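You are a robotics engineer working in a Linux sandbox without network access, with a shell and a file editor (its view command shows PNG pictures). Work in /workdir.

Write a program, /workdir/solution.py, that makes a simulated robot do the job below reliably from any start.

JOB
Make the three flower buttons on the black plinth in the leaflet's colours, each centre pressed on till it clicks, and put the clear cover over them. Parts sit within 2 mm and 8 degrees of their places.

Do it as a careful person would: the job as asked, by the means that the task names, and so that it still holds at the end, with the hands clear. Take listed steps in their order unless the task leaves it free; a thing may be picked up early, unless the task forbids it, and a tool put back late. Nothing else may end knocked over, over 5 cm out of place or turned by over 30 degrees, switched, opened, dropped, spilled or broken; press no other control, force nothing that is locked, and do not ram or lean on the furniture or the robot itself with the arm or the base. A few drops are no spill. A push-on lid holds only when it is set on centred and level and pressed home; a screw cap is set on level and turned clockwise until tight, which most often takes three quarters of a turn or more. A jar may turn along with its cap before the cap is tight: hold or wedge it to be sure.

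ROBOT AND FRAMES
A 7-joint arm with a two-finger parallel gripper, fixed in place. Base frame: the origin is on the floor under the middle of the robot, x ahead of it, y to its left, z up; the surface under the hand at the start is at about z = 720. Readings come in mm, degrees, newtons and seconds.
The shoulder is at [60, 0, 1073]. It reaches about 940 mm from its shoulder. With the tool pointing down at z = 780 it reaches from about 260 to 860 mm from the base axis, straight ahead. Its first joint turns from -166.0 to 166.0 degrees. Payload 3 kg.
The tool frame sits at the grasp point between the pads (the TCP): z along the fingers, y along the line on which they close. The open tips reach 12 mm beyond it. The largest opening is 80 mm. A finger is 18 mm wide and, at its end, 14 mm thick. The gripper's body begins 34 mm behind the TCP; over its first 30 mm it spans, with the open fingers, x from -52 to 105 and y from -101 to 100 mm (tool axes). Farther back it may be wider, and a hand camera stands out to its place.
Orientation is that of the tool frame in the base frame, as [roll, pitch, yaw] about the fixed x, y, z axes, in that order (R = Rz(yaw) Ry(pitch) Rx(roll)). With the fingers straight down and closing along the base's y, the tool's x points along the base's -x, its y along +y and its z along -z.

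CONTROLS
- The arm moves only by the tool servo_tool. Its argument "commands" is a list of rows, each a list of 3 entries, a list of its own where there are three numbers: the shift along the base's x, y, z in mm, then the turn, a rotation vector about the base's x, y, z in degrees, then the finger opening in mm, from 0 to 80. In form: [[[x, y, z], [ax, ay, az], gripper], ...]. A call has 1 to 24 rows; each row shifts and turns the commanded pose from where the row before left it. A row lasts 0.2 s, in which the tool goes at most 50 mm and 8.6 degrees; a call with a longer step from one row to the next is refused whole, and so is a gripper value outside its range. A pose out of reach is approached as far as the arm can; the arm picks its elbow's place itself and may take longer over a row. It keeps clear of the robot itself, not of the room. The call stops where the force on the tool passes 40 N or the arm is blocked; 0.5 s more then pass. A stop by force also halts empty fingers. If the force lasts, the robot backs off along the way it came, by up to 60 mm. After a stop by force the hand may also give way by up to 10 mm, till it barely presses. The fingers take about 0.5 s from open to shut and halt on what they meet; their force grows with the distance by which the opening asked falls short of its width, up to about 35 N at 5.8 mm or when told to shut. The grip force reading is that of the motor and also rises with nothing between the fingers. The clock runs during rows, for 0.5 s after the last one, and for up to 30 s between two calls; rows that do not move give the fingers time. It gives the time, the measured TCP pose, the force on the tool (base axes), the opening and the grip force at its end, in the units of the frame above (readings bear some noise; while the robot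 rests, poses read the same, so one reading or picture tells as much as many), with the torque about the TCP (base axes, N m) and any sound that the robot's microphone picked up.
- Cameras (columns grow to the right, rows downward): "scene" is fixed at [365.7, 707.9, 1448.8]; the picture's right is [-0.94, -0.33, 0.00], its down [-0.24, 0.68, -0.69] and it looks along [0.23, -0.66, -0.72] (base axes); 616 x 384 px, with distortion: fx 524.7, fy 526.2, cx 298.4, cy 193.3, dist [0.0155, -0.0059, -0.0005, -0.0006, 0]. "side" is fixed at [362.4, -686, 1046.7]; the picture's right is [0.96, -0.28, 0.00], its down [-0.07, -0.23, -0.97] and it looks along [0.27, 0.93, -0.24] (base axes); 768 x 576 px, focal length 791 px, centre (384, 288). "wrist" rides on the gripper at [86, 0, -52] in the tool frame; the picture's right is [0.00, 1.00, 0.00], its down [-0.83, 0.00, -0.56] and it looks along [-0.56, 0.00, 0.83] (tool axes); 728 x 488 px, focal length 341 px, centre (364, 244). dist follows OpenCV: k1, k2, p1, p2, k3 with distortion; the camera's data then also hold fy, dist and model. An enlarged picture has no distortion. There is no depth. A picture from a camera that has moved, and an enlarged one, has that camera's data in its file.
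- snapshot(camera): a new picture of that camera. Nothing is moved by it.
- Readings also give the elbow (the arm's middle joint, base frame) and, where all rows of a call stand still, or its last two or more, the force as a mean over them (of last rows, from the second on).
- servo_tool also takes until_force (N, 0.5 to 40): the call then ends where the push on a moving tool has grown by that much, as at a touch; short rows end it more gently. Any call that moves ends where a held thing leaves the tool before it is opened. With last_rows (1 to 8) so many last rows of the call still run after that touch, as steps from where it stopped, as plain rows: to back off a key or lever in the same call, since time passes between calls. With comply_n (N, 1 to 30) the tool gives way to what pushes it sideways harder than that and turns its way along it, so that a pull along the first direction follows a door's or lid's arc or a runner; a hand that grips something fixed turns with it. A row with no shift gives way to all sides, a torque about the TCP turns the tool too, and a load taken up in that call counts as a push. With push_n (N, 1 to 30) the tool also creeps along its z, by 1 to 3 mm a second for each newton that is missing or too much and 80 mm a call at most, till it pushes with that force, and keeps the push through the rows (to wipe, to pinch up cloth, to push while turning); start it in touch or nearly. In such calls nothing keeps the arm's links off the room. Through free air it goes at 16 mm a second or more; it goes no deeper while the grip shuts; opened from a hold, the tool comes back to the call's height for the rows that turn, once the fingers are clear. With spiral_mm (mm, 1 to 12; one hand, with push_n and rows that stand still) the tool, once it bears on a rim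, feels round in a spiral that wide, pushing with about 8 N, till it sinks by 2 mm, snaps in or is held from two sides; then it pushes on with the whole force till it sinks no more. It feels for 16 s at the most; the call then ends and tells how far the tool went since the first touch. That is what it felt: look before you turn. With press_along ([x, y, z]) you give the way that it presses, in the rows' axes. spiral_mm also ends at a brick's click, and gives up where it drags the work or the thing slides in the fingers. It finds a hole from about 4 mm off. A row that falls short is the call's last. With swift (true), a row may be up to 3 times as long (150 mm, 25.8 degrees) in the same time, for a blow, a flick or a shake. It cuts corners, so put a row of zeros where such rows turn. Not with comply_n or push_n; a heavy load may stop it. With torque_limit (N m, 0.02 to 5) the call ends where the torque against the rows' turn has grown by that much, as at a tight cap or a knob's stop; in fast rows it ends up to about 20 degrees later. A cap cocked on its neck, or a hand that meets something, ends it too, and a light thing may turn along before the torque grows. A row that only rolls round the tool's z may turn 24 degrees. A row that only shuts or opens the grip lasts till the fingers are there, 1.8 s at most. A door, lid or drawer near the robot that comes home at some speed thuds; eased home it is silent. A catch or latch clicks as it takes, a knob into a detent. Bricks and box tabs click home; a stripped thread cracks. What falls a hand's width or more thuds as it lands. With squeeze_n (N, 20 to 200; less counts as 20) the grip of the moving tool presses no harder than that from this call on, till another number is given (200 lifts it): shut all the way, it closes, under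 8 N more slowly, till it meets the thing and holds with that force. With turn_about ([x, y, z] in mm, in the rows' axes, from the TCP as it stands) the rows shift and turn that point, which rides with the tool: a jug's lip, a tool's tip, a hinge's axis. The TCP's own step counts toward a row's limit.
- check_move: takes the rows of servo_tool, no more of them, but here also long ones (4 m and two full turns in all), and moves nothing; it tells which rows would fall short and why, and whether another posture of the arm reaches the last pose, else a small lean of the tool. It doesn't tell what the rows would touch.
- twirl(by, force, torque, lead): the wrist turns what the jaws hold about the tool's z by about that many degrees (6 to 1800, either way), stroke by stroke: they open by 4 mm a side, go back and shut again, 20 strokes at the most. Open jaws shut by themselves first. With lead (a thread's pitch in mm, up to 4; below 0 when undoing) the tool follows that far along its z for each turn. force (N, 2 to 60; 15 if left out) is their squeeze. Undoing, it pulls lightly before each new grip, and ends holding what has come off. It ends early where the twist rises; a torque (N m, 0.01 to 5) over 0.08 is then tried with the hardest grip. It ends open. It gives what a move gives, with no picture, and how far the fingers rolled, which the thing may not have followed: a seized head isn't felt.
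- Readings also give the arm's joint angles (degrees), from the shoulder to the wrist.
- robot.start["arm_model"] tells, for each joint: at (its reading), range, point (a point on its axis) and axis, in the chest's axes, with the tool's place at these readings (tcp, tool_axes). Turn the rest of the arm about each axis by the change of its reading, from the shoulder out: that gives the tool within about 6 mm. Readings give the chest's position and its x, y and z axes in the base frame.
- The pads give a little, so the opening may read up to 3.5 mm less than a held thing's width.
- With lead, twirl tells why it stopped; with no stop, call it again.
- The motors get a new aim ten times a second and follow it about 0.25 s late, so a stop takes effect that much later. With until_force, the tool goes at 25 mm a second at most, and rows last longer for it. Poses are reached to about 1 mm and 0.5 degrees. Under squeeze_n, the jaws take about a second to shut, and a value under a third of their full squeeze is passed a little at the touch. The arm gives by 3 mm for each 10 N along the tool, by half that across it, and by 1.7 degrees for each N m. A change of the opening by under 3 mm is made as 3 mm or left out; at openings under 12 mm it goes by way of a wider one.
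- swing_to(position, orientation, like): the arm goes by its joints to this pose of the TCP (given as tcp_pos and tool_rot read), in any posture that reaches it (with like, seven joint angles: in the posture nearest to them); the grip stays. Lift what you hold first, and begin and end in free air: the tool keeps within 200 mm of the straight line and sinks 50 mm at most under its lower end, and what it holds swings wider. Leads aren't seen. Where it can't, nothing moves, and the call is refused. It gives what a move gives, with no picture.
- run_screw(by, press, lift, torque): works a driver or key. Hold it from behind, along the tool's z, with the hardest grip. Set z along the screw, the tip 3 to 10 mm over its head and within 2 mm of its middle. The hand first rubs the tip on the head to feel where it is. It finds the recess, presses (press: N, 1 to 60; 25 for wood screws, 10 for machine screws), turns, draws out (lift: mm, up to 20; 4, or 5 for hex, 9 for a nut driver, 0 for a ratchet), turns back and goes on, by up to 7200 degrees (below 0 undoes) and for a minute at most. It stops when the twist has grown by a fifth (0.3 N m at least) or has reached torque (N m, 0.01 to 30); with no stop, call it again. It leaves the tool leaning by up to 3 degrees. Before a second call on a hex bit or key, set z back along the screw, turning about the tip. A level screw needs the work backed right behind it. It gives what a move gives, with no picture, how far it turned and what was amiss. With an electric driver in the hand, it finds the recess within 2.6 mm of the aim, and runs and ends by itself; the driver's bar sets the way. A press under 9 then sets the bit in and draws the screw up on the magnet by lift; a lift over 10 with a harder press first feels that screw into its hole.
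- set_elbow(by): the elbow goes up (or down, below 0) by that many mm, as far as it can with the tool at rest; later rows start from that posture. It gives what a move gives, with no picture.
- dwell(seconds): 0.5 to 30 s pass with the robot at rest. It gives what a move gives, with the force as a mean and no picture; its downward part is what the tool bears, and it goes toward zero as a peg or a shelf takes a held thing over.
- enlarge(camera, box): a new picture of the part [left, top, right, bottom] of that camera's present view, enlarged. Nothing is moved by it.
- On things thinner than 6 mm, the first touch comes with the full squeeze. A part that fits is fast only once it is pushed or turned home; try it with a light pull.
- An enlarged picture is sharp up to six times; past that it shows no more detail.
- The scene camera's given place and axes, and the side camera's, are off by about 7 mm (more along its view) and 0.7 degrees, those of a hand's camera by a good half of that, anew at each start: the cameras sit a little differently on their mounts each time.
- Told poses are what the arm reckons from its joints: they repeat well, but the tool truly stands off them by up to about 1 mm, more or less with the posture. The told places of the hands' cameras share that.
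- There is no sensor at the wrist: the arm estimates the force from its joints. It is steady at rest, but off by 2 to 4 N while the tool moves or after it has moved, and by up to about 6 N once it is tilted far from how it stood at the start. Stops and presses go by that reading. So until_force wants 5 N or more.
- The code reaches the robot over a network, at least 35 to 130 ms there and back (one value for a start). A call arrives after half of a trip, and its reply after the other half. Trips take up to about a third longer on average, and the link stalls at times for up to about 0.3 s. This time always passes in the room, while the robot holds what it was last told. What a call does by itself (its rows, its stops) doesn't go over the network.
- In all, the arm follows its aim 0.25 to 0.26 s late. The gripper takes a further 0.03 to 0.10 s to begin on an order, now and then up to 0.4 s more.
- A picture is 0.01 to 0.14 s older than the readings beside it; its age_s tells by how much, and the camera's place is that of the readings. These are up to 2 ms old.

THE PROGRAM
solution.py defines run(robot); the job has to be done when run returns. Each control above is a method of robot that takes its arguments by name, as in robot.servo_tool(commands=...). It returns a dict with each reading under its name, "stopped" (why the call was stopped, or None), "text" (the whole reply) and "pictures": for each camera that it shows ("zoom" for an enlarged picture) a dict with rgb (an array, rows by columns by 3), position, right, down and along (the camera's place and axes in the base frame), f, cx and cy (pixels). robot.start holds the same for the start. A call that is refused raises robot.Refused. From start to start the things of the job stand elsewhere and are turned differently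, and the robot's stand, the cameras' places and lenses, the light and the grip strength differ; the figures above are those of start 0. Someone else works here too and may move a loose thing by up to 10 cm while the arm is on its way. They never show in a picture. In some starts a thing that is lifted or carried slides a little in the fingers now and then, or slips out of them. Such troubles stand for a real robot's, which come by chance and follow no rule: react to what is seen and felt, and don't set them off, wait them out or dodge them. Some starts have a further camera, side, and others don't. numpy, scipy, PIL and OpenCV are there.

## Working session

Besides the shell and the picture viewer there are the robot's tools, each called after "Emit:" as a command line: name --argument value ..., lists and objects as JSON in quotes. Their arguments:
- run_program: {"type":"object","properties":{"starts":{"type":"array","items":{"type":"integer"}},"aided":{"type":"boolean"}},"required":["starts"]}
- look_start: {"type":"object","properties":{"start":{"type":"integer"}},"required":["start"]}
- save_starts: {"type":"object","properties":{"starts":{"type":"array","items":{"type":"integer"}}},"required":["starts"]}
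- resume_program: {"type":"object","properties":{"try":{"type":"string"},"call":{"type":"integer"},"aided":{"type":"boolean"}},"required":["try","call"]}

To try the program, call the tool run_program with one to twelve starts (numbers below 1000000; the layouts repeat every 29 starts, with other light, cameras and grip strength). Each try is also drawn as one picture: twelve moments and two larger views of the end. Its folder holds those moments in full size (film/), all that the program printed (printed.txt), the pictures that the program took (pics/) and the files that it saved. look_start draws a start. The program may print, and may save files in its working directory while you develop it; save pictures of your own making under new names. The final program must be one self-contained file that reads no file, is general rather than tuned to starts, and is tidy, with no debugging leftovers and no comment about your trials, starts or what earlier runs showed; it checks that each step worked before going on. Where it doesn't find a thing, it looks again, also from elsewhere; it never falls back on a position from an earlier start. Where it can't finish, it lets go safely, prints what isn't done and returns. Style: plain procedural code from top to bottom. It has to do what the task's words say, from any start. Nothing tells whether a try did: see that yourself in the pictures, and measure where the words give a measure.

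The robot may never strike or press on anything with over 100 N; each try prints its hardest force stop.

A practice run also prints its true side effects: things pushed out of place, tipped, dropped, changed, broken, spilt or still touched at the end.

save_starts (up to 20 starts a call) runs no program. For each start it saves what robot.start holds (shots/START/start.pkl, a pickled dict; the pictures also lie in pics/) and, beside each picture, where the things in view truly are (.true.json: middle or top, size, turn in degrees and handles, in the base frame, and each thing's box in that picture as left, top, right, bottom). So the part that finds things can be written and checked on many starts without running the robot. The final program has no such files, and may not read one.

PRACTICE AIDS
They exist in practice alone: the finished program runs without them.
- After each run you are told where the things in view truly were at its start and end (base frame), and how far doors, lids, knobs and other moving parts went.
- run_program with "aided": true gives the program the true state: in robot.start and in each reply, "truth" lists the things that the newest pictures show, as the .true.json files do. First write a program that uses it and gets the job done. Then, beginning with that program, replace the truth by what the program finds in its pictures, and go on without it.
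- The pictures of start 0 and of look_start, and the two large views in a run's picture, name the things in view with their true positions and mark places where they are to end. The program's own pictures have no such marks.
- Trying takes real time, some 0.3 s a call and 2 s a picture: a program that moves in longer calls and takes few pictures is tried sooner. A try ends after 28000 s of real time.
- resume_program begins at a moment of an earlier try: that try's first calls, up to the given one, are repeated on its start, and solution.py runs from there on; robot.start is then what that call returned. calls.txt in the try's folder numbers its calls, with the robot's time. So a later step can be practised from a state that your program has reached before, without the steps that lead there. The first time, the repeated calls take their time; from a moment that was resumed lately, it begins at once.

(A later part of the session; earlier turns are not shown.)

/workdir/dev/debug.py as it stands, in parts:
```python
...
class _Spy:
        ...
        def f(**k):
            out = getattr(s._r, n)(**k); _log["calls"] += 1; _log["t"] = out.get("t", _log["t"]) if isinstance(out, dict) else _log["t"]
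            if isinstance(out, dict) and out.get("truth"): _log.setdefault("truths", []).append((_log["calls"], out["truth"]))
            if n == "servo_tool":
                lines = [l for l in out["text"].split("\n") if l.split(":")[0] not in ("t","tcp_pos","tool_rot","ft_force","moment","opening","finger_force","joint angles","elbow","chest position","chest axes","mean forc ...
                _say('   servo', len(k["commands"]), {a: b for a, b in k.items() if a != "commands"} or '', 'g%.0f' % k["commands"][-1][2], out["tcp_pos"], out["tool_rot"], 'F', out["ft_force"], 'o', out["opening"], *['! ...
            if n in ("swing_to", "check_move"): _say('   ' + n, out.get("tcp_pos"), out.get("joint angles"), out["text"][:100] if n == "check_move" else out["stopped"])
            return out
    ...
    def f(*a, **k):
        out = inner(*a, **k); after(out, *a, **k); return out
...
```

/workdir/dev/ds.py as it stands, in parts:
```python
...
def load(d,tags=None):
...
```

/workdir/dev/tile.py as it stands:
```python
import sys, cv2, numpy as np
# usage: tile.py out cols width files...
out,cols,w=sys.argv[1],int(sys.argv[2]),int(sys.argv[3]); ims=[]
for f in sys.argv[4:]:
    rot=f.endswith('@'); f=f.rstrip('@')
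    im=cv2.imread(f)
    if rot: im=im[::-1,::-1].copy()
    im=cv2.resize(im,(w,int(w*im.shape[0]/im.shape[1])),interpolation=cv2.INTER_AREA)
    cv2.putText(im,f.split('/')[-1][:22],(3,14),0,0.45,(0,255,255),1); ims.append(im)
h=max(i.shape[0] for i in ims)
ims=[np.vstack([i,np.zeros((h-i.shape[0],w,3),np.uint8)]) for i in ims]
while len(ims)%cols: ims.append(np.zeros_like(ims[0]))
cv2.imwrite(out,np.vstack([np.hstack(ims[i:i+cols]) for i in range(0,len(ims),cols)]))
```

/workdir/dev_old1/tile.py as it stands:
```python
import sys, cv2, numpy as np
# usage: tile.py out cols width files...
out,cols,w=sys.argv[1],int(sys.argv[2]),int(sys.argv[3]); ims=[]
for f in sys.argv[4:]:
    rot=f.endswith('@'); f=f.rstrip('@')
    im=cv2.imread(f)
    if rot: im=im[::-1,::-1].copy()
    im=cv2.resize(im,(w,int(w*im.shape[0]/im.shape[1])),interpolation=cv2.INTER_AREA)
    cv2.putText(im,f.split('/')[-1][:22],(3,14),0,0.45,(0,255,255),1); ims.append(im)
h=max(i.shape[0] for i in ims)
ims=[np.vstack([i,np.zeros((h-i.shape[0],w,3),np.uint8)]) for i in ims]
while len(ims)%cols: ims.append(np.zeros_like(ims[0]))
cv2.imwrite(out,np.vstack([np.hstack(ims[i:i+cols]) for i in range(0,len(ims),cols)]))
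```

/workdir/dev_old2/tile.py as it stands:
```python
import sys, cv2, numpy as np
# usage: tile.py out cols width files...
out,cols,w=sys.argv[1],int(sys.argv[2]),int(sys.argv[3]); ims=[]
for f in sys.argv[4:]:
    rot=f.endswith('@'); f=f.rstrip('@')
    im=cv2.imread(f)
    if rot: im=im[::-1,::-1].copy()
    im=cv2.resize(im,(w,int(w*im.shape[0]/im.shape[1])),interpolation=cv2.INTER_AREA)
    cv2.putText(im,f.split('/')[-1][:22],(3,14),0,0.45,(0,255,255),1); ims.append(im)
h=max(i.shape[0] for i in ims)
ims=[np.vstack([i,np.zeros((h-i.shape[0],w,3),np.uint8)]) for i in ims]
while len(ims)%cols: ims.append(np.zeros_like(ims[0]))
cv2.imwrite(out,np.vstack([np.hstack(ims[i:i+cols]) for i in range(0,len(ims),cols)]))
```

Emit:
run_program --starts '[30,31,32,33,34,35,36,37]' --aided true

```text
start 30: the program ran to its end; ended at 592 s after 333 calls; force stops 0; side effects: fl large2 on the floor; picture: runs/026_start30/film.png
truly, at the start (base frame, mm): sample plinth middle [588.0, 104.0, 733.0], turned 120.0 degrees; button back middle [804.0, -44.0, 730.0], turned -98.0 degrees; large orange petal ring middle [589.0, 375.0, 742.0], turned -62.0 degrees; small white petal ring middle [689.0, 350.0, 742.0], turned -31.0 degrees; button back middle [591.0, -87.0, 730.0], turned -117.0 degrees; large pink petal ring middle [656.0, 411.0, 742.0], turned -45.0 degrees; small yellow petal ring middle [557.0, 279.0, 742.0], turned -14.0 degrees; button back middle [802.0, -150.0, 730.0], turned 88.0 degrees; large green petal ring middle [524.0, 340.0, 742.0], turned -28.0 degrees; small red petal ring middle [623.0, 315.0, 742.0], turned 3.0 degrees; clear cover middle [774.0, 116.0, 737.0], turned -79.0 degrees; button centre middle [771.0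, -133.0, 725.0], turned 82.0 degrees; button centre middle [507.0, -43.0, 725.0], turned -105.0 degrees; button centre middle [466.0, 47.0, 725.0], turned -14.0 degrees; peg board middle [605.0, 347.0, 733.0], turned -62.0 degrees
truly, at the end (base frame, mm): sample plinth middle [588.0, 102.0, 733.0], turned 118.0 degrees; button back middle [589.0, 102.0, 751.0], turned -86.0 degrees; large orange petal ring middle [615.0, 52.0, 751.0], turned -97.0 degrees; small white petal ring middle [689.0, 351.0, 742.0], turned -30.0 degrees; button back middle [615.0, 53.0, 751.0], turned -41.0 degrees; large pink petal ring middle [587.0, 102.0, 751.0], turned -170.0 degrees; small yellow petal ring middle [557.0, 279.0, 742.0], turned -13.0 degrees; button back middle [562.0, 150.0, 751.0], turned 116.0 degrees; large green petal ring middle [78.0, 728.0, 18.0], turned 134.0 degrees; small red petal ring middle [623.0, 315.0, 742.0], turned 4.0 degrees; clear cover middle [745.0, 187.0, 737.0], turned -81.0 degrees; button centre middle [771.0, -133.0, 725.0], turned 82.0 degrees; button centre middle [507.0, -43.0, 725.0], turned -105.0 degrees; button centre middle [466.0, 47.0, 725.0], turned -14.0 degrees; green sieve middle [580.0, -207.0, 734.0], turned -81.0 degrees; parts rail middle [665.0, -45.0, 729.0], turned 0.0 degrees
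Not done: button 3: large green ring
Not done: button 1: small white ring
Not done: button 2: small yellow ring
Not done: button 3: small red ring
Not done: button 1: centre
Not done: button 2: centre
Not done: button 3: centre
Not done: the cover

start 31: the program ran to its end; ended at 789 s after 498 calls; force stops 0; side effects: none; picture: runs/026_start31/film.png
truly, at the start (base frame, mm): sample plinth middle [761.0, 124.0, 733.0], turned -4.0 degrees; button back middle [561.0, -46.0, 730.0], turned 47.0 degrees; large orange petal ring middle [709.0, 417.0, 742.0], turned -68.0 degrees; small white petal ring middle [805.0, 380.0, 742.0], turned -37.0 degrees; button back middle [765.0, 238.0, 730.0], turned 143.0 degrees; large pink petal ring middle [779.0, 445.0, 742.0], turned -51.0 degrees; small yellow petal ring middle [666.0, 325.0, 742.0], turned -20.0 degrees; button back middle [805.0, -1.0, 730.0], turned 38.0 degrees; large green petal ring middle [640.0, 389.0, 742.0], turned -34.0 degrees; small red petal ring middle [735.0, 353.0, 742.0], turned -3.0 degrees; clear cover middle [583.0, 148.0, 737.0], turned -93.0 degrees; button centre middle [719.0, 215.0, 725.0], turned 105.0 degrees; button centre middle [863.0, 42.0, 725.0], turned -18.0 degrees; button centre middle [824.0, 199.0, 725.0], turned -25.0 degrees; green sieve middle [630.0, -157.0, 734.0], turned -81.0 degrees; orange sieve middle [630.0, -277.0, 734.0], turned -96.0 degrees
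truly, at the end (base frame, mm): sample plinth middle [760.0, 123.0, 733.0], turned -4.0 degrees; button back middle [706.0, 127.0, 751.0], turned 73.0 degrees; large orange petal ring middle [706.0, 126.0, 751.0], turned -75.0 degrees; small white petal ring middle [706.0, 126.0, 754.0], turned -39.0 degrees; button back middle [761.0, 123.0, 751.0], turned 138.0 degrees; large pink petal ring middle [761.0, 122.0, 751.0], turned -76.0 degrees; small yellow petal ring middle [762.0, 123.0, 754.0], turned -40.0 degrees; button back middle [816.0, 120.0, 751.0], turned 45.0 degrees; large green petal ring middle [816.0, 119.0, 751.0], turned -74.0 degrees; small red petal ring middle [816.0, 120.0, 754.0], turned -38.0 degrees; clear cover middle [760.0, 123.0, 757.0], turned 177.0 degrees; button centre middle [816.0, 120.0, 761.0], turned 69.0 degrees; button centre middle [706.0, 127.0, 761.0], turned -13.0 degrees; button centre middle [761.0, 123.0, 761.0], turned -23.0 degrees; parts rail middle [739.0, 32.0, 729.0], turned 2.0 degrees; green sieve middle [630.0, -157.0, 734.0], turned -81.0 degrees

start 32: the program ran to its end; ended at 424 s after 338 calls; force stops 1, the hardest at 40 N; side effects: none; picture: runs/026_start32/film.png
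truly, at the start (base frame, mm): sample plinth middle [698.0, 102.0, 733.0], turned -91.0 degrees; button back middle [697.0, -130.0, 730.0], turned 171.0 degrees; large orange petal ring middle [715.0, 322.0, 742.0], turned -87.0 degrees; small white petal ring middle [794.0, 257.0, 742.0], turned -56.0 degrees; button back middle [595.0, 30.0, 730.0], turned -74.0 degrees; large pink petal ring middle [790.0, 326.0, 742.0], turned -70.0 degrees; small yellow petal ring middle [645.0, 249.0, 742.0], turned -39.0 degrees; button back middle [591.0, -21.0, 730.0], turned -40.0 degrees; large green petal ring middle [641.0, 318.0, 742.0], turned -53.0 degrees; small red petal ring middle [720.0, 253.0, 742.0], turned -22.0 degrees; clear cover middle [806.0, 85.0, 737.0], turned -95.0 degrees; button centre middle [474.0, 92.0, 725.0], turned 80.0 degrees; button centre middle [550.0, 34.0, 725.0], turned 68.0 degrees; button centre middle [694.0, -112.0, 725.0], turned -66.0 degrees; green sieve middle [630.0, -207.0, 734.0], turned -81.0 degrees; orange sieve middle [630.0, -327.0, 734.0], turned -96.0 degrees
truly, at the end (base frame, mm): sample plinth middle [669.0, 109.0, 733.0], turned -91.0 degrees; button back middle [668.0, 54.0, 751.0], turned -96.0 degrees; large orange petal ring middle [670.0, 163.0, 751.0], turned -89.0 degrees; small white petal ring middle [671.0, 164.0, 754.0], turned -53.0 degrees; button back middle [669.0, 109.0, 751.0], turned -71.0 degrees; large pink petal ring middle [671.0, 109.0, 751.0], turned -19.0 degrees; small yellow petal ring middle [670.0, 110.0, 754.0], turned 17.0 degrees; button back middle [670.0, 165.0, 751.0], turned -34.0 degrees; large green petal ring middle [669.0, 54.0, 751.0], turned -19.0 degrees; small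 red petal ring middle [669.0, 54.0, 754.0], turned 17.0 degrees; clear cover middle [669.0, 109.0, 757.0], turned -91.0 degrees; button centre middle [668.0, 54.0, 761.0], turned 80.0 degrees; button centre middle [669.0, 109.0, 761.0], turned 73.0 degrees; button centre middle [670.0, 165.0, 761.0], turned 26.0 degrees; parts rail middle [715.0, -45.0, 729.0], turned 0.0 degrees; peg board middle [717.0, 289.0, 733.0], turned -87.0 degrees

start 33: the program ran to its end; ended at 461 s after 377 calls; force stops 0; side effects: none; picture: runs/026_start33/film.png
truly, at the start (base frame, mm): sample plinth middle [695.0, 10.0, 733.0], turned -90.0 degrees; button back middle [823.0, -170.0, 730.0], turned 102.0 degrees; large orange petal ring middle [733.0, 225.0, 742.0], turned -88.0 degrees; small white petal ring middle [811.0, 158.0, 742.0], turned -57.0 degrees; button back middle [587.0, 125.0, 730.0], turned 115.0 degrees; large pink petal ring middle [808.0, 228.0, 742.0], turned -71.0 degrees; small yellow petal ring middle [661.0, 153.0, 742.0], turned -40.0 degrees; button back middle [713.0, -188.0, 730.0], turned -48.0 degrees; large green petal ring middle [659.0, 222.0, 742.0], turned -54.0 degrees; small red petal ring middle [736.0, 156.0, 742.0], turned -23.0 degrees; clear cover middle [820.0, 10.0, 737.0], turned -92.0 degrees; button centre middle [549.0, 19.0, 725.0], turned 176.0 degrees; button centre middle [617.0, -79.0, 725.0], turned -157.0 degrees; button centre middle [760.0, 38.0, 725.0], turned 160.0 degrees; peg board middle [734.0, 192.0, 733.0], turned -88.0 degrees; parts rail middle [715.0, -145.0, 729.0], turned 0.0 degrees
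truly, at the end (base frame, mm): sample plinth middle [695.0, 9.0, 733.0], turned -90.0 degrees; button back middle [695.0, -46.0, 751.0], turned 115.0 degrees; large orange petal ring middle [697.0, 64.0, 751.0], turned -16.0 degrees; small white petal ring middle [697.0, 65.0, 754.0], turned 20.0 degrees; button back middle [695.0, 9.0, 751.0], turned 96.0 degrees; large pink petal ring middle [696.0, 8.0, 751.0], turned -19.0 degrees; small yellow petal ring middle [696.0, 9.0, 754.0], turned 17.0 degrees; button back middle [695.0, 64.0, 751.0], turned 46.0 degrees; large green petal ring middle [694.0, -46.0, 751.0], turned -163.0 degrees; small red petal ring middle [695.0, -47.0, 754.0], turned -55.0 degrees; clear cover middle [695.0, 10.0, 757.0], turned -91.0 degrees; button centre middle [695.0, 64.0, 761.0], turned -177.0 degrees; button centre middle [695.0, -46.0, 761.0], turned -153.0 degrees; button centre middle [695.0, 9.0, 761.0], turned 164.0 degrees; parts rail middle [715.0, -145.0, 729.0], turned 0.0 degrees; peg board middle [734.0, 192.0, 733.0], turned -88.0 degrees

start 34: the program ran to its end; ended at 440 s after 375 calls; force stops 0; side effects: none; picture: runs/026_start34/film.png
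truly, at the start (base frame, mm): sample plinth middle [699.0, 56.0, 733.0], turned -91.0 degrees; button back middle [626.0, -23.0, 730.0], turned 57.0 degrees; large orange petal ring middle [650.0, 326.0, 742.0], turned -91.0 degrees; small white petal ring middle [725.0, 256.0, 742.0], turned -60.0 degrees; button back middle [606.0, 92.0, 730.0], turned 8.0 degrees; large pink petal ring middle [726.0, 325.0, 742.0], turned -74.0 degrees; small yellow petal ring middle [575.0, 258.0, 742.0], turned -43.0 degrees; button back middle [579.0, 186.0, 730.0], turned 88.0 degrees; large green petal ring middle [576.0, 327.0, 742.0], turned -57.0 degrees; small red petal ring middle [650.0, 257.0, 742.0], turned -26.0 degrees; clear cover middle [817.0, 32.0, 737.0], turned -92.0 degrees; button centre middle [765.0, -139.0, 725.0], turned 140.0 degrees; button centre middle [619.0, -141.0, 725.0], turned 138.0 degrees; button centre middle [595.0, -84.0, 725.0], turned 112.0 degrees; green sieve middle [630.0, -257.0, 734.0], turned -81.0 degrees; orange sieve middle [630.0, -377.0, 734.0], turned -96.0 degrees
truly, at the end (base frame, mm): sample plinth middle [699.0, 56.0, 733.0], turned -91.0 degrees; button back middle [701.0, 111.0, 751.0], turned 63.0 degrees; large orange petal ring middle [701.0, 110.0, 751.0], turned -90.0 degrees; small white petal ring middle [701.0, 110.0, 754.0], turned -55.0 degrees; button back middle [698.0, 1.0, 751.0], turned -1.0 degrees; large pink petal ring middle [701.0, 56.0, 751.0], turned -19.0 degrees; small yellow petal ring middle [701.0, 56.0, 754.0], turned 17.0 degrees; button back middle [700.0, 56.0, 751.0], turned 83.0 degrees; large green petal ring middle [699.0, 0.0, 751.0], turned -17.0 degrees; small red petal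 ring middle [699.0, 1.0, 754.0], turned 19.0 degrees; clear cover middle [700.0, 57.0, 757.0], turned -91.0 degrees; button centre middle [698.0, 1.0, 761.0], turned -127.0 degrees; button centre middle [701.0, 111.0, 761.0], turned 127.0 degrees; button centre middle [700.0, 56.0, 761.0], turned 119.0 degrees; parts rail middle [715.0, -95.0, 729.0], turned 0.0 degrees; peg board middle [650.0, 294.0, 733.0], turned -91.0 degrees

start 35: the program ran to its end; ended at 1167 s after 669 calls; force stops 0; side effects: none; picture: runs/026_start35/film.png
truly, at the start (base frame, mm): sample plinth middle [198.0, 572.0, 733.0], turned 89.0 degrees; button back middle [443.0, 573.0, 730.0], turned 77.0 degrees; large orange petal ring middle [-32.0, 650.0, 742.0], turned 24.0 degrees; small white petal ring middle [0.0, 748.0, 742.0], turned 55.0 degrees; button back middle [408.0, 776.0, 730.0], turned -165.0 degrees; large pink petal ring middle [-63.0, 719.0, 742.0], turned 41.0 degrees; small yellow petal ring middle [61.0, 611.0, 742.0], turned 72.0 degrees; button back middle [333.0, 580.0, 730.0], turned -17.0 degrees; large green petal ring middle [-2.0, 583.0, 742.0], turned 58.0 degrees; small red petal ring middle [30.0, 679.0, 742.0], turned 89.0 degrees; clear cover middle [202.0, 773.0, 737.0], turned 5.0 degrees; button centre middle [282.0, 558.0, 725.0], turned -145.0 degrees; button centre middle [283.0, 451.0, 725.0], turned -37.0 degrees; button centre middle [350.0, 678.0, 725.0], turned 15.0 degrees; peg board middle [-2.0, 664.0, 733.0], turned 24.0 degrees
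truly, at the end (base frame, mm): sample plinth middle [198.0, 572.0, 733.0], turned 89.0 degrees; button back middle [198.0, 573.0, 751.0], turned 132.0 degrees; large orange petal ring middle [198.0, 518.0, 751.0], turned 17.0 degrees; small white petal ring middle [197.0, 519.0, 754.0], turned 53.0 degrees; button back middle [199.0, 628.0, 751.0], turned 19.0 degrees; large pink petal ring middle [199.0, 574.0, 751.0], turned 17.0 degrees; small yellow petal ring middle [199.0, 574.0, 754.0], turned 53.0 degrees; button back middle [197.0, 518.0, 751.0], turned -6.0 degrees; large green petal ring middle [199.0, 629.0, 751.0], turned 90.0 degrees; small red petal ring middle [198.0, 629.0, 754.0], turned 126.0 degrees; clear cover middle [201.0, 765.0, 737.0], turned 5.0 degrees; button centre middle [198.0, 573.0, 761.0], turned -136.0 degrees; button centre middle [197.0, 518.0, 761.0], turned -30.0 degrees; button centre middle [199.0, 628.0, 761.0], turned 82.0 degrees; parts rail middle [395.0, 665.0, 729.0], turned 90.0 degrees; green sieve middle [557.0, 580.0, 734.0], turned 9.0 degrees
Not done: the cover

start 36: the program ran to its end; ended at 480 s after 273 calls; force stops 0; side effects: none; picture: runs/026_start36/film.png
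truly, at the start (base frame, mm): sample plinth middle [558.0, 225.0, 733.0], turned 29.0 degrees; button back middle [733.0, -21.0, 730.0], turned 75.0 degrees; large orange petal ring middle [668.0, 471.0, 742.0], turned -105.0 degrees; small white petal ring middle [723.0, 384.0, 742.0], turned -74.0 degrees; button back middle [815.0, 94.0, 730.0], turned 168.0 degrees; large pink petal ring middle [741.0, 451.0, 742.0], turned -88.0 degrees; small yellow petal ring middle [578.0, 423.0, 742.0], turned -57.0 degrees; button back middle [550.0, 93.0, 730.0], turned 61.0 degrees; large green petal ring middle [596.0, 490.0, 742.0], turned -71.0 degrees; small red petal ring middle [651.0, 404.0, 742.0], turned -40.0 degrees; clear cover middle [736.0, 181.0, 737.0], turned -89.0 degrees; button centre middle [682.0, 11.0, 725.0], turned 135.0 degrees; button centre middle [801.0, -23.0, 725.0], turned 96.0 degrees; button centre middle [785.0, 45.0, 725.0], turned -7.0 degrees; peg board middle [660.0, 439.0, 733.0], turned -105.0 degrees
truly, at the end (base frame, mm): sample plinth middle [558.0, 229.0, 733.0], turned 32.0 degrees; button back middle [511.0, 200.0, 751.0], turned 106.0 degrees; large orange petal ring middle [510.0, 199.0, 751.0], turned -112.0 degrees; small white petal ring middle [723.0, 384.0, 742.0], turned -74.0 degrees; button back middle [604.0, 258.0, 751.0], turned -174.0 degrees; large pink petal ring middle [557.0, 228.0, 751.0], turned -112.0 degrees; small yellow petal ring middle [579.0, 423.0, 742.0], turned -57.0 degrees; button back middle [558.0, 229.0, 751.0], turned 77.0 degrees; large green petal ring middle [604.0, 257.0, 751.0], turned -114.0 degrees; small red petal ring middle [651.0, 404.0, 742.0], turned -40.0 degrees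; clear cover middle [736.0, 181.0, 737.0], turned -89.0 degrees; button centre middle [682.0, 11.0, 725.0], turned 135.0 degrees; button centre middle [801.0, -23.0, 725.0], turned 96.0 degrees; button centre middle [785.0, 45.0, 725.0], turned -7.0 degrees; green sieve middle [580.0, -107.0, 734.0], turned -81.0 degrees; orange sieve middle [580.0, -227.0, 734.0], turned -96.0 degrees
Not done: button 3: large green ring
Not done: button 1: small white ring
Not done: button 2: small yellow ring
Not done: button 3: small red ring
Not done: button 1: centre
Not done: button 2: centre
Not done: button 3: centre
Not done: the cover

start 37: the program ran to its end; ended at 422 s after 330 calls; force stops 2, the hardest at 40 N; side effects: none; picture: runs/026_start37/film.png
truly, at the start (base frame, mm): sample plinth middle [723.0, 123.0, 733.0], turned 89.0 degrees; button back middle [649.0, 45.0, 730.0], turned -76.0 degrees; large orange petal ring middle [717.0, 367.0, 742.0], turned -99.0 degrees; small white petal ring middle [780.0, 287.0, 742.0], turned -68.0 degrees; button back middle [633.0, 130.0, 730.0], turned 175.0 degrees; large pink petal ring middle [791.0, 356.0, 742.0], turned -82.0 degrees; small yellow petal ring middle [632.0, 311.0, 742.0], turned -51.0 degrees; button back middle [610.0, -58.0, 730.0], turned -49.0 degrees; large green petal ring middle [643.0, 380.0, 742.0], turned -65.0 degrees; small red petal ring middle [707.0, 299.0, 742.0], turned -34.0 degrees; clear cover middle [838.0, 137.0, 737.0], turned -109.0 degrees; button centre middle [852.0, 9.0, 725.0], turned 12.0 degrees; button centre middle [918.0, -41.0, 725.0], turned 3.0 degrees; button centre middle [536.0, -109.0, 725.0], turned 136.0 degrees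; green sieve middle [680.0, -207.0, 734.0], turned -81.0 degrees; orange sieve middle [680.0, -327.0, 734.0], turned -96.0 degrees
truly, at the end (base frame, mm): sample plinth middle [723.0, 123.0, 733.0], turned 89.0 degrees; button back middle [723.0, 123.0, 751.0], turned -74.0 degrees; large orange petal ring middle [724.0, 67.0, 751.0], turned -56.0 degrees; small white petal ring middle [723.0, 68.0, 754.0], turned -18.0 degrees; button back middle [724.0, 178.0, 751.0], turned 171.0 degrees; large pink petal ring middle [725.0, 123.0, 751.0], turned 17.0 degrees; small yellow petal ring middle [724.0, 123.0, 754.0], turned -18.0 degrees; button back middle [723.0, 68.0, 751.0], turned -35.0 degrees; large green petal ring middle [725.0, 177.0, 751.0], turned -54.0 degrees; small red petal ring middle [725.0, 177.0, 754.0], turned -18.0 degrees; clear cover middle [842.0, 137.0, 737.0], turned -108.0 degrees; button centre middle [852.0, 9.0, 725.0], turned 12.0 degrees; button centre middle [806.0, 46.0, 725.0], turned 102.0 degrees; button centre middle [536.0, -109.0, 725.0], turned 136.0 degrees; parts rail middle [765.0, -45.0, 729.0], turned 0.0 degrees; green sieve middle [680.0, -207.0, 734.0], turned -81.0 degrees
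Not done: button 1: centre
Not done: button 2: centre
Not done: button 3: centre
Not done: the cover
```

```bash
cd /workdir/dev && python3 sm.py 026
```

```text
026_start30 L1 done 5 cpu 140 t592 snaps0 BAD small white(227,-206,-12 y32 t0) small yellow(171,-56,-12 y23 t0) large green(737,156,-733 y16 t90) +5 | 41:ins-back 53:STOP 56:place-back 86:ins-back 99:STOP 102:place-back 127:ins-back 138:STOP 212:SLIP 214:thud, thud 221:surv 235:surv 235:place-large 256:surv 270:surv 286:surv 300:surv 316:surv 330:surv
026_start31 L2 done 13 cpu 161 t789 snaps3 OK13 y2 | 56:pick-back 73:surv 87:ins-back 103:STOP 331:surv 349:surv 365:surv 383:surv 399:surv 417:surv 434:surv 434:place-cover 452:surv 470:surv
026_start32 L3 done 13 cpu 47 t424 snaps3 OK13 y2 | 45:surv 175:ins-small 257:STOP 274:ins-centre 283:STOP
026_start33 L4 done 13 cpu 35 t461 snaps3 OK13 y2 | 73:ins-back 82:STOP 308:draw 312:pick-cover 331:place-cover 351:place-cover
026_start34 L5 done 13 cpu 33 t440 snaps3 OK13 y2 | 294:ins-centre 305:STOP 321:draw 325:pick-cover 349:place-cover
026_start35 L6 done 12 cpu 266 t1167 snaps3 BAD clear cover(193,0,-20 y84 t0) +0 | 295:draw 299:pick-cover 325:surv 342:surv 361:surv 378:surv 397:surv 414:surv 433:surv 433:place-cover 462:surv 481:surv 498:surv 517:surv 534:surv 554:surv 571:surv 571:place-cover 591:surv 609:surv 629:surv 647:surv 666:surv
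026_start36 L7 done 5 cpu 123 t480 snaps0 BAD small white(277,44,-12 y2 t0) small yellow(121,153,-12 y19 t0) small red(117,99,-12 y36 t0) +4 | 72:ins-back 126:place-large 162:ins-large 179:surv 179:place-large 198:surv 212:surv 226:surv 242:surv 256:surv 270:surv
026_start37 L8 done 9 cpu 52 t422 snaps0 BAD clear cover(16,-119,-20 y17 t0) centre(-57,-131,-36 y0 t0) centre(-21,-84,-36 y0 t180) +1 | 39:ins-back 127:ins-large 150:pick-large 190:ins-small 218:ins-small 266:STOP 270:SLIP 286:surv 286:place-centre 294:pick-centre 302:pick-centre 305:STOP 305:pick-centre 314:pick-centre 327:pick-centre
```

```bash
cd /workdir/dev && cat > lg.sh <<'E'
#!/bin/bash
# lg.sh run from to [width]
awk -v a=$2 -v b=$3 '{c=substr($1,2)+0} c>=a && c<=b' /workdir/runs/$1/log.txt | sed -e 's/  */ /g' -e 's/, / /g' -e "s/{'until_force': 6.0}/UF/" -e 's/: the force on the tool changed by as much as was asked.*//' -e 's/agree //' -e 's/servo /s/' | cut -c1-${4:-170}
E
chmod +x lg.sh; ./lg.sh 026_start30 13 57 230; echo; ./lg.sh 026_start33 66 84 230
```

```text
[13 18s] mount [ 1.99 2.27 -4.62 0.47 -0.1 0.68] score 0.92
[13 18s] SURVEY plinth [588.29 104.17 746.45] yaw -60.0 tilt 0.9 False [('b' 591 -87) ('b' 804 -44) ('b' 802 -150) ('lo' 587 376) ('lp' 655 411) ('lg' 522 340) ('sw' 687 350) ('sy' 556 279) ('sr' 622 314) ('c' 774 -135) ('c' 461 4
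[14 40s] s11 g80 [571.6 95.1 845.6] [-179.9 0.3 -150.4] F [0.4 -0.4 0.1] o 80.0
[16 46s] s24 g80 [592.5 152.4 848.0] [180.0 -0.3 3.2] F [0.5 1.5 -0.1] o 80.0
[17 46s] label -0.23
[17 46s] check_plinth plinth 0.74 [588.64 103.43 746.5 ] yaw -60.1 tilt 0.7 | tool [-18.69 -0.98 99.33] yaw -90.3 tilt 0.6 pic 15
[17 46s] check_plinth plinth 0.70 [588.64 103.43 746.5 ] yaw -60.1 tilt 0.7 | tool [ -7.12 48.2 101.09] yaw 63.4 tilt 0.6 pic 17
[18 52s] s24 g80 [635.6 -75.8 816.3] [-180.0 0.3 -173.9] F [0.2 0.9 -0.1] o 80.0
[19 53s] s5 g80 [639.5 -94.8 814.0] [179.8 0.2 171.6] F [0.4 1.2 0.5] o 80.0
[20 53s] inspect back 0.89 [590.51 -87.28 729.29] yaw -6.9 tilt 0.1 | tool [49.84 0.52 84.34] yaw 178.6 tilt 0.3 pic 20
[20 53s] plan back [590.51 -87.28 729.29] yaw -6.9 tilt 0.1 [285. 0.] gap 36.4 reach 252.7 clutter 0.1
[21 57s] s12 g15 [591.0 -88.0 774.4] [179.9 0.1 105.0] F [1.2 -0.2 0.0] o 15.2
[22 57s] pick back 0.94 [590.38 -87.23 729.27] yaw 4.7 tilt 0.1 | tool [ 1.29 -0.11 44.98] yaw 100.3 tilt 0.1 pic 22
[23 58s] s2 g15 [590.4 -86.7 774.2] [-179.6 0.0 105.0] F [0.8 0.5 -0.5] o 15.2
[24 59s] s2 g15 [590.4 -87.8 775.1] [180.0 0.1 105.0] F [0.2 0.3 -0.9] o 15.2
[25 60s] s2 g15 [590.6 -86.9 774.8] [179.9 -0.4 105.0] F [0.5 0.6 -0.2] o 15.2
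[26 62s] s7 UF g15 [590.3 -87.1 742.3] [-180.0 0.1 105.0] F [-0.1 1.7 0.5] o 15.2
[27 64s] s3 g0 [590.3 -87.1 742.3] [-180.0 0.1 105.0] F [-0.1 1.7 0.6] o 6.2
[28 65s] s3 g0 [590.0 -87.1 754.6] [-180.0 0.1 105.0] F [0.1 0.7 -0.8] o 6.2
[28 65s] PICK back None [-0.13 0.04 13.03] yaw 100.3 tilt 0.1
[29 66s] s3 g0 [590.1 -87.0 803.7] [-180.0 0.1 105.0] F [-0.1 0.6 0.9] o 6.2
[30 70s] s14 g0 [615.8 56.3 787.9] [179.5 0.6 -179.9] F [-0.7 0.4 -0.5] o 6.2
[31 70s] see_seat plinth 0.67 [589.2 103.69 746.21] yaw 119.8 tilt 0.7 | tool [27.22 47.27 41.82] yaw 60.2 tilt 0.2 pic 31
[32 70s] see_held back 0.97 [ 0.04 0.01 12.8 ] yaw 100.3 tilt 0.5 | tool [ 0.04 0.01 12.8 ] yaw 100.3 tilt 0.5 pic 32
[33 71s] s2 g0 [615.8 56.1 770.4] [179.5 0.1 -179.9] F [0.7 0.2 0.5] o 6.2
[34 72s] s2 g0 [617.0 54.9 771.1] [179.5 -0.2 -179.6] F [-0.1 0.4 -0.4] o 6.2
[35 73s] s2 g0 [617.1 56.2 770.9] [179.5 -0.2 -179.6] F [-0.4 0.8 -0.1] o 6.2
[36 74s] s2 g0 [616.8 56.2 770.7] [179.5 -0.2 179.9] F [-0.4 1.1 0.4] o 6.2
[37 75s] s2 g0 [616.5 54.8 770.9] [179.5 -0.2 179.9] F [-0.2 1.1 0.2] o 6.2
[38 76s] s2 g0 [616.3 56.4 771.0] [179.5 0.3 -179.6] F [0.8 0.7 -1.0] o 6.2
[39 77s] s2 g0 [617.0 56.0 770.5] [179.6 -0.1 -179.6] F [-0.4 -0.1 -0.7] o 6.2
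[40 78s] s2 g0 [616.6 56.0 771.0] [179.5 -0.2 179.9] F [-0.3 1.1 -1.0] o 6.2
[41 80s] s6 UF g0 [615.9 55.9 763.6] [179.6 -0.2 179.9] F [-0.3 0.9 -0.2] o 6.2 !! stopped in row 6
[41 80s] INSERT back False off [-0.71 0.05 2.85] F [-0.3 0.9 -0.2]
[42 82s] s5 g0 [615.8 55.6 780.2] [179.6 -0.2 179.9] F [-0.6 1.6 -0.1] o 6.2
[43 83s] s2 g0 [616.2 56.0 804.3] [179.6 -0.2 180.0] F [0.4 1.1 -0.1] o 6.2
[44 84s] s4 g0 [616.0 54.9 788.4] [179.5 0.3 -179.6] F [-0.3 -0.2 -1.0] o 6.2
[45 84s] see_seat plinth 0.69 [588.92 103.61 746.34] yaw 119.8 tilt 0.7 | tool [26.99 48.74 42.13] yaw 60.6 tilt 0.0 pic 45
[46 84s] see_held back 0.98 [ 0.09 0. 12.73] yaw 100.3 tilt 0.5 | tool [ 0.09 0. 12.73] yaw 100.3 tilt 0.5 pic 46
[47 86s] s2 g0 [616.0 55.9 770.5] [179.1 -0.3 -180.0] F [0.2 0.9 -0.3] o 6.2
[48 87s] s2 g0 [617.1 56.1 771.3] [179.7 0.2 -179.9] F [0.4 0.9 -0.8] o 6.2
[49 88s] s2 g0 [616.5 55.3 770.7] [179.2 -0.3 -180.0] F [0.1 0.9 -0.6] o 6.2
[50 89s] s2 g0 [616.4 56.2 771.0] [179.8 -0.3 -179.4] F [-0.2 2.2 -0.6] o 6.2
[51 90s] s2 g0 [616.0 55.7 770.6] [179.2 0.2 -179.9] F [0.4 1.2 0.0] o 6.2
[52 91s] s5 UF g0 [616.0 55.7 766.3] [179.2 0.2 -179.9] F [0.1 1.8 -0.8] o 6.3 !! stopped in row 4
[53 102s] s3 {'push_n': 8.0 'spiral_mm': 3.0 'press_along': [0.0 0.0 -1.0]} g0 [613.0 55.2 762.5] [179.3 0.6 -179.9] F [-1.3 0.4 1.2] o 6.2 !! the tool went since the first touch: [-3.0 -0.6 -0.8] !! stopped in row 3: it sank and 
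[53 102s] INSERT back True off [-3.21 -0.51 1.69] F [-1.3 0.4 1.2]
[54 103s] s3 g14 [613.1 55.1 762.5] [179.3 0.6 -180.0] F [-0.8 1.0 0.5] o 14.2
[55 105s] s6 g14 [612.7 55.0 794.0] [179.3 0.6 -180.0] F [0.5 -1.1 -0.8] o 14.2
[56 105s] sits_right back 0.67 [614.81 54.42 748.15] yaw 120.8 tilt 0.7 | tool [-1.87 -0.76 45.98] yaw 59.3 tilt 0.5 pic 56
[56 105s] PLACE back None 0 False in plinth [-55.52 1.69 1.94] yaw 0.9 tilt 0.4
[57 107s] s5 g80 [664.8 59.0 833.3] [179.8 0.1 -174.7] F [0.2 0.1 -0.3] o 80.0

[66 107s] s3 g0 [823.1 -171.3 743.5] [-179.7 0.1 165.0] F [0.2 -0.3 1.1] o 6.0
[67 108s] s3 g0 [823.1 -171.5 754.8] [-179.7 0.0 165.0] F [2.2 -0.8 -1.8] o 6.0
[67 108s] PICK back None [ 0.36 0.75 13.85] yaw 157.8 tilt 0.3
[68 109s] s3 g0 [822.6 -171.2 804.6] [-179.7 0.0 165.0] F [2.2 -1.3 -1.1] o 6.0
[69 111s] s9 g0 [695.2 -45.7 791.0] [-179.8 0.1 177.5] F [1.6 -0.9 0.4] o 5.9
[70 111s] see_seat plinth 0.63 [695.42 9.5 748.74] yaw -89.9 tilt 0.3 | tool [ 2.36 55.51 42.52] yaw -92.6 tilt 0.4 pic 70
[71 111s] see_held back 0.94 [ 0.57 0.11 13.84] yaw 157.8 tilt 0.2 | tool [ 0.57 0.11 13.84] yaw 157.8 tilt 0.2 pic 71
[72 113s] s2 g0 [696.0 -45.6 775.2] [-179.9 0.6 178.0] F [0.9 -0.7 0.2] o 5.9
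[73 114s] s6 UF g0 [695.9 -45.8 768.4] [-179.7 0.1 177.5] F [-0.2 -0.3 0.9] o 5.9 !! stopped in row 6
[73 114s] INSERT back False off [-0.11 -0.24 3.89] F [-0.2 -0.3 0.9]
[74 116s] s5 g0 [696.2 -46.2 785.7] [-179.8 0.1 177.5] F [0.7 -1.3 -1.7] o 5.9
[75 117s] s1 g0 [695.7 -45.8 803.8] [-179.8 0.1 177.5] F [1.8 -0.8 -2.1] o 5.9
[76 118s] s4 g0 [695.1 -46.1 791.1] [-179.7 0.2 178.0] F [1.5 -0.4 -0.4] o 5.9
[77 118s] see_seat plinth 0.64 [695.4 9.35 748.8 ] yaw -89.8 tilt 0.3 | tool [ 1.85 55.72 42.16] yaw -92.2 tilt 0.4 pic 77
[78 118s] see_held back 0.95 [ 0.61 0.06 13.84] yaw 157.7 tilt 0.1 | tool [ 0.61 0.06 13.84] yaw 157.7 tilt 0.1 pic 78
[79 120s] s2 g0 [696.7 -46.1 775.3] [179.6 0.5 178.0] F [0.4 0.1 -0.6] o 5.9
[80 121s] s2 g0 [696.1 -45.7 774.4] [-180.0 0.5 177.5] F [1.5 -1.6 -1.1] o 5.9
[81 122s] s5 UF g0 [696.0 -45.3 768.1] [-179.9 0.5 178.0] F [0.6 -0.7 0.4] o 5.9 !! stopped in row 5
[82 131s] s3 {'push_n': 8.0 'spiral_mm': 3.0 'press_along': [0.0 0.0 -1.0]} g0 [694.7 -46.5 764.6] [179.3 0.3 178.8] F [0.9 -1.0 0.1] o 5.9 !! the tool went since the first touch: [-1.3 -1.2 -3.5] !! stopped in row 3: it sank and 
[82 131s] INSERT back True off [-1.39 -0.61 0.05] F [ 0.9 -1. 0.1]
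[83 132s] s3 g14 [694.7 -46.4 764.6] [179.3 0.3 178.8] F [0.9 -0.7 -0.2] o 13.9
[84 134s] s6 g14 [694.6 -46.6 796.7] [179.3 0.3 178.8] F [0.8 -1.2 -1.0] o 13.9
```

```bash
cd /workdir/dev && cat > st2.py <<'E'
import sys,glob,re,pickle,numpy as np
np.set_printoptions(precision=2,suppress=True,linewidth=200)
for d in sorted(sum([glob.glob('/workdir/runs/%s*'%p) for p in sys.argv[1:]],[])):
    l=pickle.load(open(d+'/log.pkl','rb')); F=l['fits']; V=l['views']
    g=lambda who,kind,f:np.array([f(p,V[n[-1]]) for w,k,s,p,n in F if w==who and k==kind and s>.4 and abs(p[2,2])>.995] or [np.nan])
    print(d[-7:],'pl z chk %.1f seat'%g('check_plinth','plinth',lambda p,v:p[2,3]-747)[0],np.percentile(g('see_seat','plinth',lambda p,v:p[2,3]-747),[10,50,90]),
      'pick z b %.1f l %.1f s %.1f c %.1f'%tuple(np.median(g('pick',k,lambda p,v:p[2,3]-z)) for k,z in (('back',729),('large',742.5),('small',742.5),('centre',720))),
      'sits z b %.1f l %.1f s %.1f'%tuple(np.median(g('sits_right',k,lambda p,v:p[2,3]-z)) for k,z in (('back',749),('large',750.5),('small',753.5))),
      'held back x',g('see_held','back',lambda p,v:p[0,3])[:4],'y %.2f'%np.median(g('see_held','back',lambda p,v:p[1,3])))
E
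python3 st2.py 025 026; ./lg.sh 026_start36 60 76 200;  ./lg.sh 026_start36 112 130 200 | grep -v ' s2 '
```

```text
_start0 pl z chk 0.8 seat [0.69 1.24 1.42] pick z b 0.3 l -0.0 s -0.0 c 0.2 sits z b 1.0 l 0.9 s 1.3 held back x [-0.07  0.22] y -0.01
start30 pl z chk -0.5 seat [-0.74 -0.41 -0.16] pick z b 0.5 l -0.1 s nan c nan sits z b -0.4 l -0.3 s nan held back x [ 0.04  0.09 -0.41 -0.77] y 0.01
start31 pl z chk 0.1 seat [0.04 0.42 0.74] pick z b 0.7 l -0.2 s 0.2 c 0.2 sits z b 0.1 l 0.5 s 0.8 held back x [ 0.2   0.45 -0.13 -0.02] y 0.13
start32 pl z chk 0.1 seat [0.76 1.16 1.52] pick z b 0.6 l -0.1 s 0.1 c 0.1 sits z b 1.1 l 1.6 s 1.1 held back x [-0.36  0.37 -0.96] y 0.06
start33 pl z chk 1.0 seat [0.6  1.11 1.77] pick z b 0.6 l -0.1 s 0.0 c 0.3 sits z b 0.8 l 1.3 s 1.1 held back x [ 0.54 -0.13  0.57  0.61] y 0.05
start34 pl z chk -0.4 seat [-0.51  0.07  0.56] pick z b 0.2 l -1.0 s -0.9 c -0.1 sits z b -0.4 l 0.5 s 0.3 held back x [-1.07 -0.   -0.05] y -0.00
start35 pl z chk -0.3 seat [-0.17  0.15  0.41] pick z b 0.4 l -0.4 s 0.1 c 0.1 sits z b 0.0 l 0.3 s 0.1 held back x [0.28 0.  ] y -0.00
start36 pl z chk -0.4 seat [-0.37 -0.    0.31] pick z b 0.6 l -0.0 s nan c nan sits z b -0.1 l 0.2 s nan held back x [-0.48 -0.34  0.28  0.26] y 0.04
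start37 pl z chk 0.6 seat [0.42 1.19 1.44] pick z b 0.6 l 0.3 s 0.8 c 0.1 sits z b 0.8 l 1.4 s 1.4 held back x [0.29 0.34 0.   0.57] y 0.05
[60 103s] s3 g0 [815.4 93.8 742.7] [180.0 0.1 -172.7] F [-1.7 -1.2 -1.3] o 5.8
[61 104s] s3 g0 [815.4 93.7 754.6] [180.0 0.1 -172.7] F [-0.8 -0.1 -3.0] o 5.8
[61 104s] PICK back None [ 0.25 0.1 13.13] yaw -173.7 tilt 0.1
[62 105s] s3 g0 [815.1 93.7 804.6] [180.0 0.0 -172.7] F [1.4 -0.7 -2.5] o 5.8
[63 108s] s11 g0 [606.6 253.1 788.7] [-179.5 0.2 -154.5] F [1.0 -0.4 -2.7] o 5.8
[64 108s] see_seat plinth 0.79 [558.57 225.19 747.25] yaw 29.4 tilt 0.6 | tool [55.67 -3.71 41.43] yaw 176.1 tilt 0.4 pic 64
[65 108s] see_held back 0.98 [ 0.28 0.04 12.99] yaw -173.7 tilt 0.5 | tool [ 0.28 0.04 12.99] yaw -173.7 tilt 0.5 pic 65
[66 110s] s2 g0 [606.7 251.9 771.9] [-179.6 -0.6 -154.0] F [0.4 0.3 -3.6] o 5.8
[67 111s] s2 g0 [607.1 253.1 772.1] [-179.1 -0.8 -154.5] F [-1.2 -0.8 -3.6] o 5.8
[68 112s] s2 g0 [606.5 252.0 772.2] [-179.6 -0.7 -154.5] F [-1.8 -0.8 -2.7] o 5.8
[69 113s] s2 g0 [607.0 253.1 772.3] [-179.6 -0.7 -154.0] F [-1.0 -0.8 -3.1] o 5.8
[70 114s] s2 g0 [607.0 252.1 771.9] [-179.1 -0.8 -153.9] F [0.4 -2.1 -2.5] o 5.8
[71 115s] s2 g0 [606.8 252.8 772.3] [-179.6 -0.7 -154.4] F [0.4 -2.7 -2.0] o 5.8
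[72 116s] s6 UF g0 [606.7 252.6 767.4] [-179.6 -0.6 -154.4] F [-0.2 -1.6 -1.0] o 5.8 !! stopped in row 5
[72 116s] INSERT back False off [-0.12 0.15 5.37] F [-0.2 -1.6 -1. ]
[73 118s] s5 g0 [606.8 252.5 784.0] [-179.6 -0.6 -154.5] F [0.1 -2.1 -2.2] o 5.8
[74 119s] s2 g0 [606.1 252.8 804.3] [-179.6 -0.7 -154.4] F [0.1 -2.4 -2.5] o 5.8
[75 121s] s4 g0 [606.5 253.2 788.1] [-179.1 -0.4 -154.4] F [0.1 -1.7 -0.9] o 5.8
[76 121s] see_seat plinth 0.79 [558.28 225.15 747.18] yaw 29.4 tilt 0.6 | tool [55.27 -3.46 41.6 ] yaw 176.2 tilt 0.4 pic 76
[112 167s] s12 g0 [556.0 225.3 788.9] [-179.2 9.6 -168.5] F [-2.7 -2.3 -2.2] o 38.6
[113 167s] see_seat plinth 0.47 [557.59 225.07 746.93] yaw 29.3 tilt 0.7 | tool [ 5.73 -0.25 41.7 ] yaw 161.8 tilt 9.7 pic 113
[114 167s] see_seat post 0.15 [556.66 225.25 748.93] yaw 29.3 tilt 0.6 | tool [ 6.26 0.08 39.58] yaw 161.8 tilt 9.7 pic 114
[115 167s] see_held large 0.92 [-0.66 -1.16 8.49] yaw 161.6 tilt 12.0 | tool [-0.66 -1.16 8.49] yaw 161.6 tilt 12.0 pic 115
[123 177s] s6 UF g0 [555.7 226.0 762.6] [-179.9 11.9 -168.7] F [0.6 0.3 0.2] o 38.5 !! stopped in row 6
[123 177s] INSERT large True off [0.69 0.21 4. ] F [0.6 0.3 0.2]
[124 179s] s3 g47 [555.7 226.0 762.6] [-179.9 11.9 -168.7] F [0.7 0.3 -0.3] o 46.6
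[125 180s] s6 g47 [555.8 226.1 794.1] [-179.9 11.9 -168.7] F [2.0 -0.2 0.1] o 46.6
[126 180s] sits_right large 0.84 [559.83 225.58 750.56] yaw 28.7 tilt 0.8 | tool [ 5.28 -1.36 43.47] yaw 162.3 tilt 11.2 pic 126
[126 180s] PLACE large pink 1 False in plinth [ 1.56 -1.08 3.99] yaw -0.6 tilt 0.8
[127 182s] s6 g80 [606.1 244.2 836.3] [-179.9 0.0 -157.9] F [0.4 -1.1 -2.2] o 80.0
[128 182s] inspect large 0.93 [558.83 225.05 750.85] yaw 29.1 tilt 0.0 | tool [50.92 0.31 85.5 ] yaw 173.0 tilt 0.1 pic 128
[128 182s] plan large [558.83 225.05 750.85] yaw 29.1 tilt 0.0 [371.07 0. ] gap 23.6 reach 247.3 clutter 0.0
[129 184s] s5 g50 [558.8 226.7 791.2] [-180.0 0.0 -168.8] F [-1.9 -1.5 -1.1] o 50.0
[130 184s] pick large 0.93 [558.42 225.37 751.32] yaw 29.2 tilt 0.2 | tool [ 0.22 -1.29 39.97] yaw 162.0 tilt 0.1 pic 130
```

```bash
cd /workdir/dev && grep -h 'agree see_seat plinth' ../runs/026_start3[1456]/log.txt | awk '{printf "%s ",$6}'; echo; grep -h 'agree see_seat post' ../runs/026_start3[1456]/log.txt | awk '{printf "%s ",$6}'; echo; ./lg.sh 026_start35 290 347 150 | grep -v '] s[0-9]'; R=../runs/026_start; python3 tile.py m.png 4 400 ${R}36/fit_0113* ${R}36/fit_0114* $(ls ${R}35/fit_*see_seat_plinth* | tail -2) $(ls ${R}35/fit_*check_plinth* | tail -2) $(ls ${R}35/fit_*see_seat_post* | tail -2) $(ls ${R}35/fit_*cover* | head -4)
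```

```text
0.90 0.79 0.75 0.74 0.65 0.67 0.70 0.61 0.65 0.83 0.66 0.72 0.76 0.37 0.45 0.77 0.73 0.80 0.81 0.70 0.65 0.79 0.67 0.64 0.71 0.66 0.61 0.58 0.56 0.56 0.82 0.73 0.89 0.47 0.58 0.81 0.53 0.62 0.81 0.50 0.68 0.76 0.37 0.40 0.74 0.69 0.79 0.79 0.49 0.47 0.47 0.67 
0.99 0.89 0.68 0.97 0.98 0.92 0.88 0.95 0.94 0.98 0.82 0.86 0.97 0.83 0.82 0.66 0.94 0.96 0.94 0.94 0.99 0.99 0.92 0.92 0.88 0.57 0.87 0.91 0.96 0.15 0.98 0.97 
[291 355s] sits_right centre 0.75 [198.99 628.6 755.05] yaw 89.0 tilt 0.4 | tool [ 0.47 -0.7 38.7 ] yaw 164.1 tilt 0.3 pic 291
[291 355s] PLACE centre None 2 True in plinth [56.15 0.86 8.53] yaw 0.4 tilt 0.0
[293 357s] inspect cover 0.64 [201.89 773.81 752.73] yaw 4.8 tilt 0.4 | tool [ 0.95 -1.41 130.7 ] yaw -109.4 tilt 0.1 pic 293
[293 357s] plan cover [201.89 773.81 752.73] yaw 4.8 tilt 0.4 None None
[293 357s] plan cover [202.31 768.83 752.73] yaw 4.8 tilt 0.4 [4.83 0. ] gap 6.0 reach 19.3 clutter 0.0
[295 359s] draw_nearer cover 0.67 [201.89 773.81 752.73] yaw 4.8 tilt 0.4 | tool [-0.21 0.16 44.26] yaw -90.0 tilt 0.6 pic 295
[299 366s] PICK cover None None
[301 367s] inspect cover 0.67 [202.61 763.89 751.87] yaw 4.7 tilt 0.5 | tool [ 11.62 -0.38 131.2 ] yaw -109.5 tilt 0.2 pic 301
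[301 367s] plan cover [202.61 763.89 751.87] yaw 4.7 tilt 0.5 [4.68 0. ] gap 9.8 reach 23.9 clutter 0.0
[303 371s] pick cover 0.72 [204.49 764.24 752.49] yaw 4.7 tilt 0.6 | tool [-13.69 -0.26 33.93] yaw 179.9 tilt 0.7 pic 303
[307 376s] PICK cover None [-11.94 0.18 1.61] yaw 179.9 tilt 0.5
[310 381s] see_seat plinth 0.37 [197.86 573.03 746.99] yaw 89.1 tilt 0.4 | tool [-12.68 1.13 65.11] yaw 179.8 tilt 0.7 pic 310
[325 401s] SURVEY plinth [197.77 573.46 748.25] yaw 89.1 tilt 0.9 False []
[330 424s] label 0.02
[330 424s] check_plinth plinth 0.62 [198.22 573.2 747.64] yaw 88.9 tilt 0.7 | tool [-19.42 -0.78 102.2 ] yaw -89.9 tilt 0.7 pic 327
[330 424s] check_plinth plinth 0.58 [198.22 573.2 747.64] yaw 88.9 tilt 0.7 | tool [-19.96 -5.82 100.2 ] yaw 92.4 tilt 0.8 pic 330
[342 440s] SURVEY plinth [196.92 518.63 748.24] yaw 88.9 tilt 0.2 False []
[347 463s] label 0.00
[347 463s] check_plinth plinth 0.40 [197.43 518.81 747.88] yaw 88.9 tilt 0.1 | tool [-20.43 0.18 101.6 ] yaw -90.3 tilt 0.2 pic 344
[347 463s] check_plinth plinth 0.41 [197.43 518.81 747.88] yaw 88.9 tilt 0.1 | tool [-18.87 -2.56 99.17] yaw 91.6 tilt 0.3 pic 347
```

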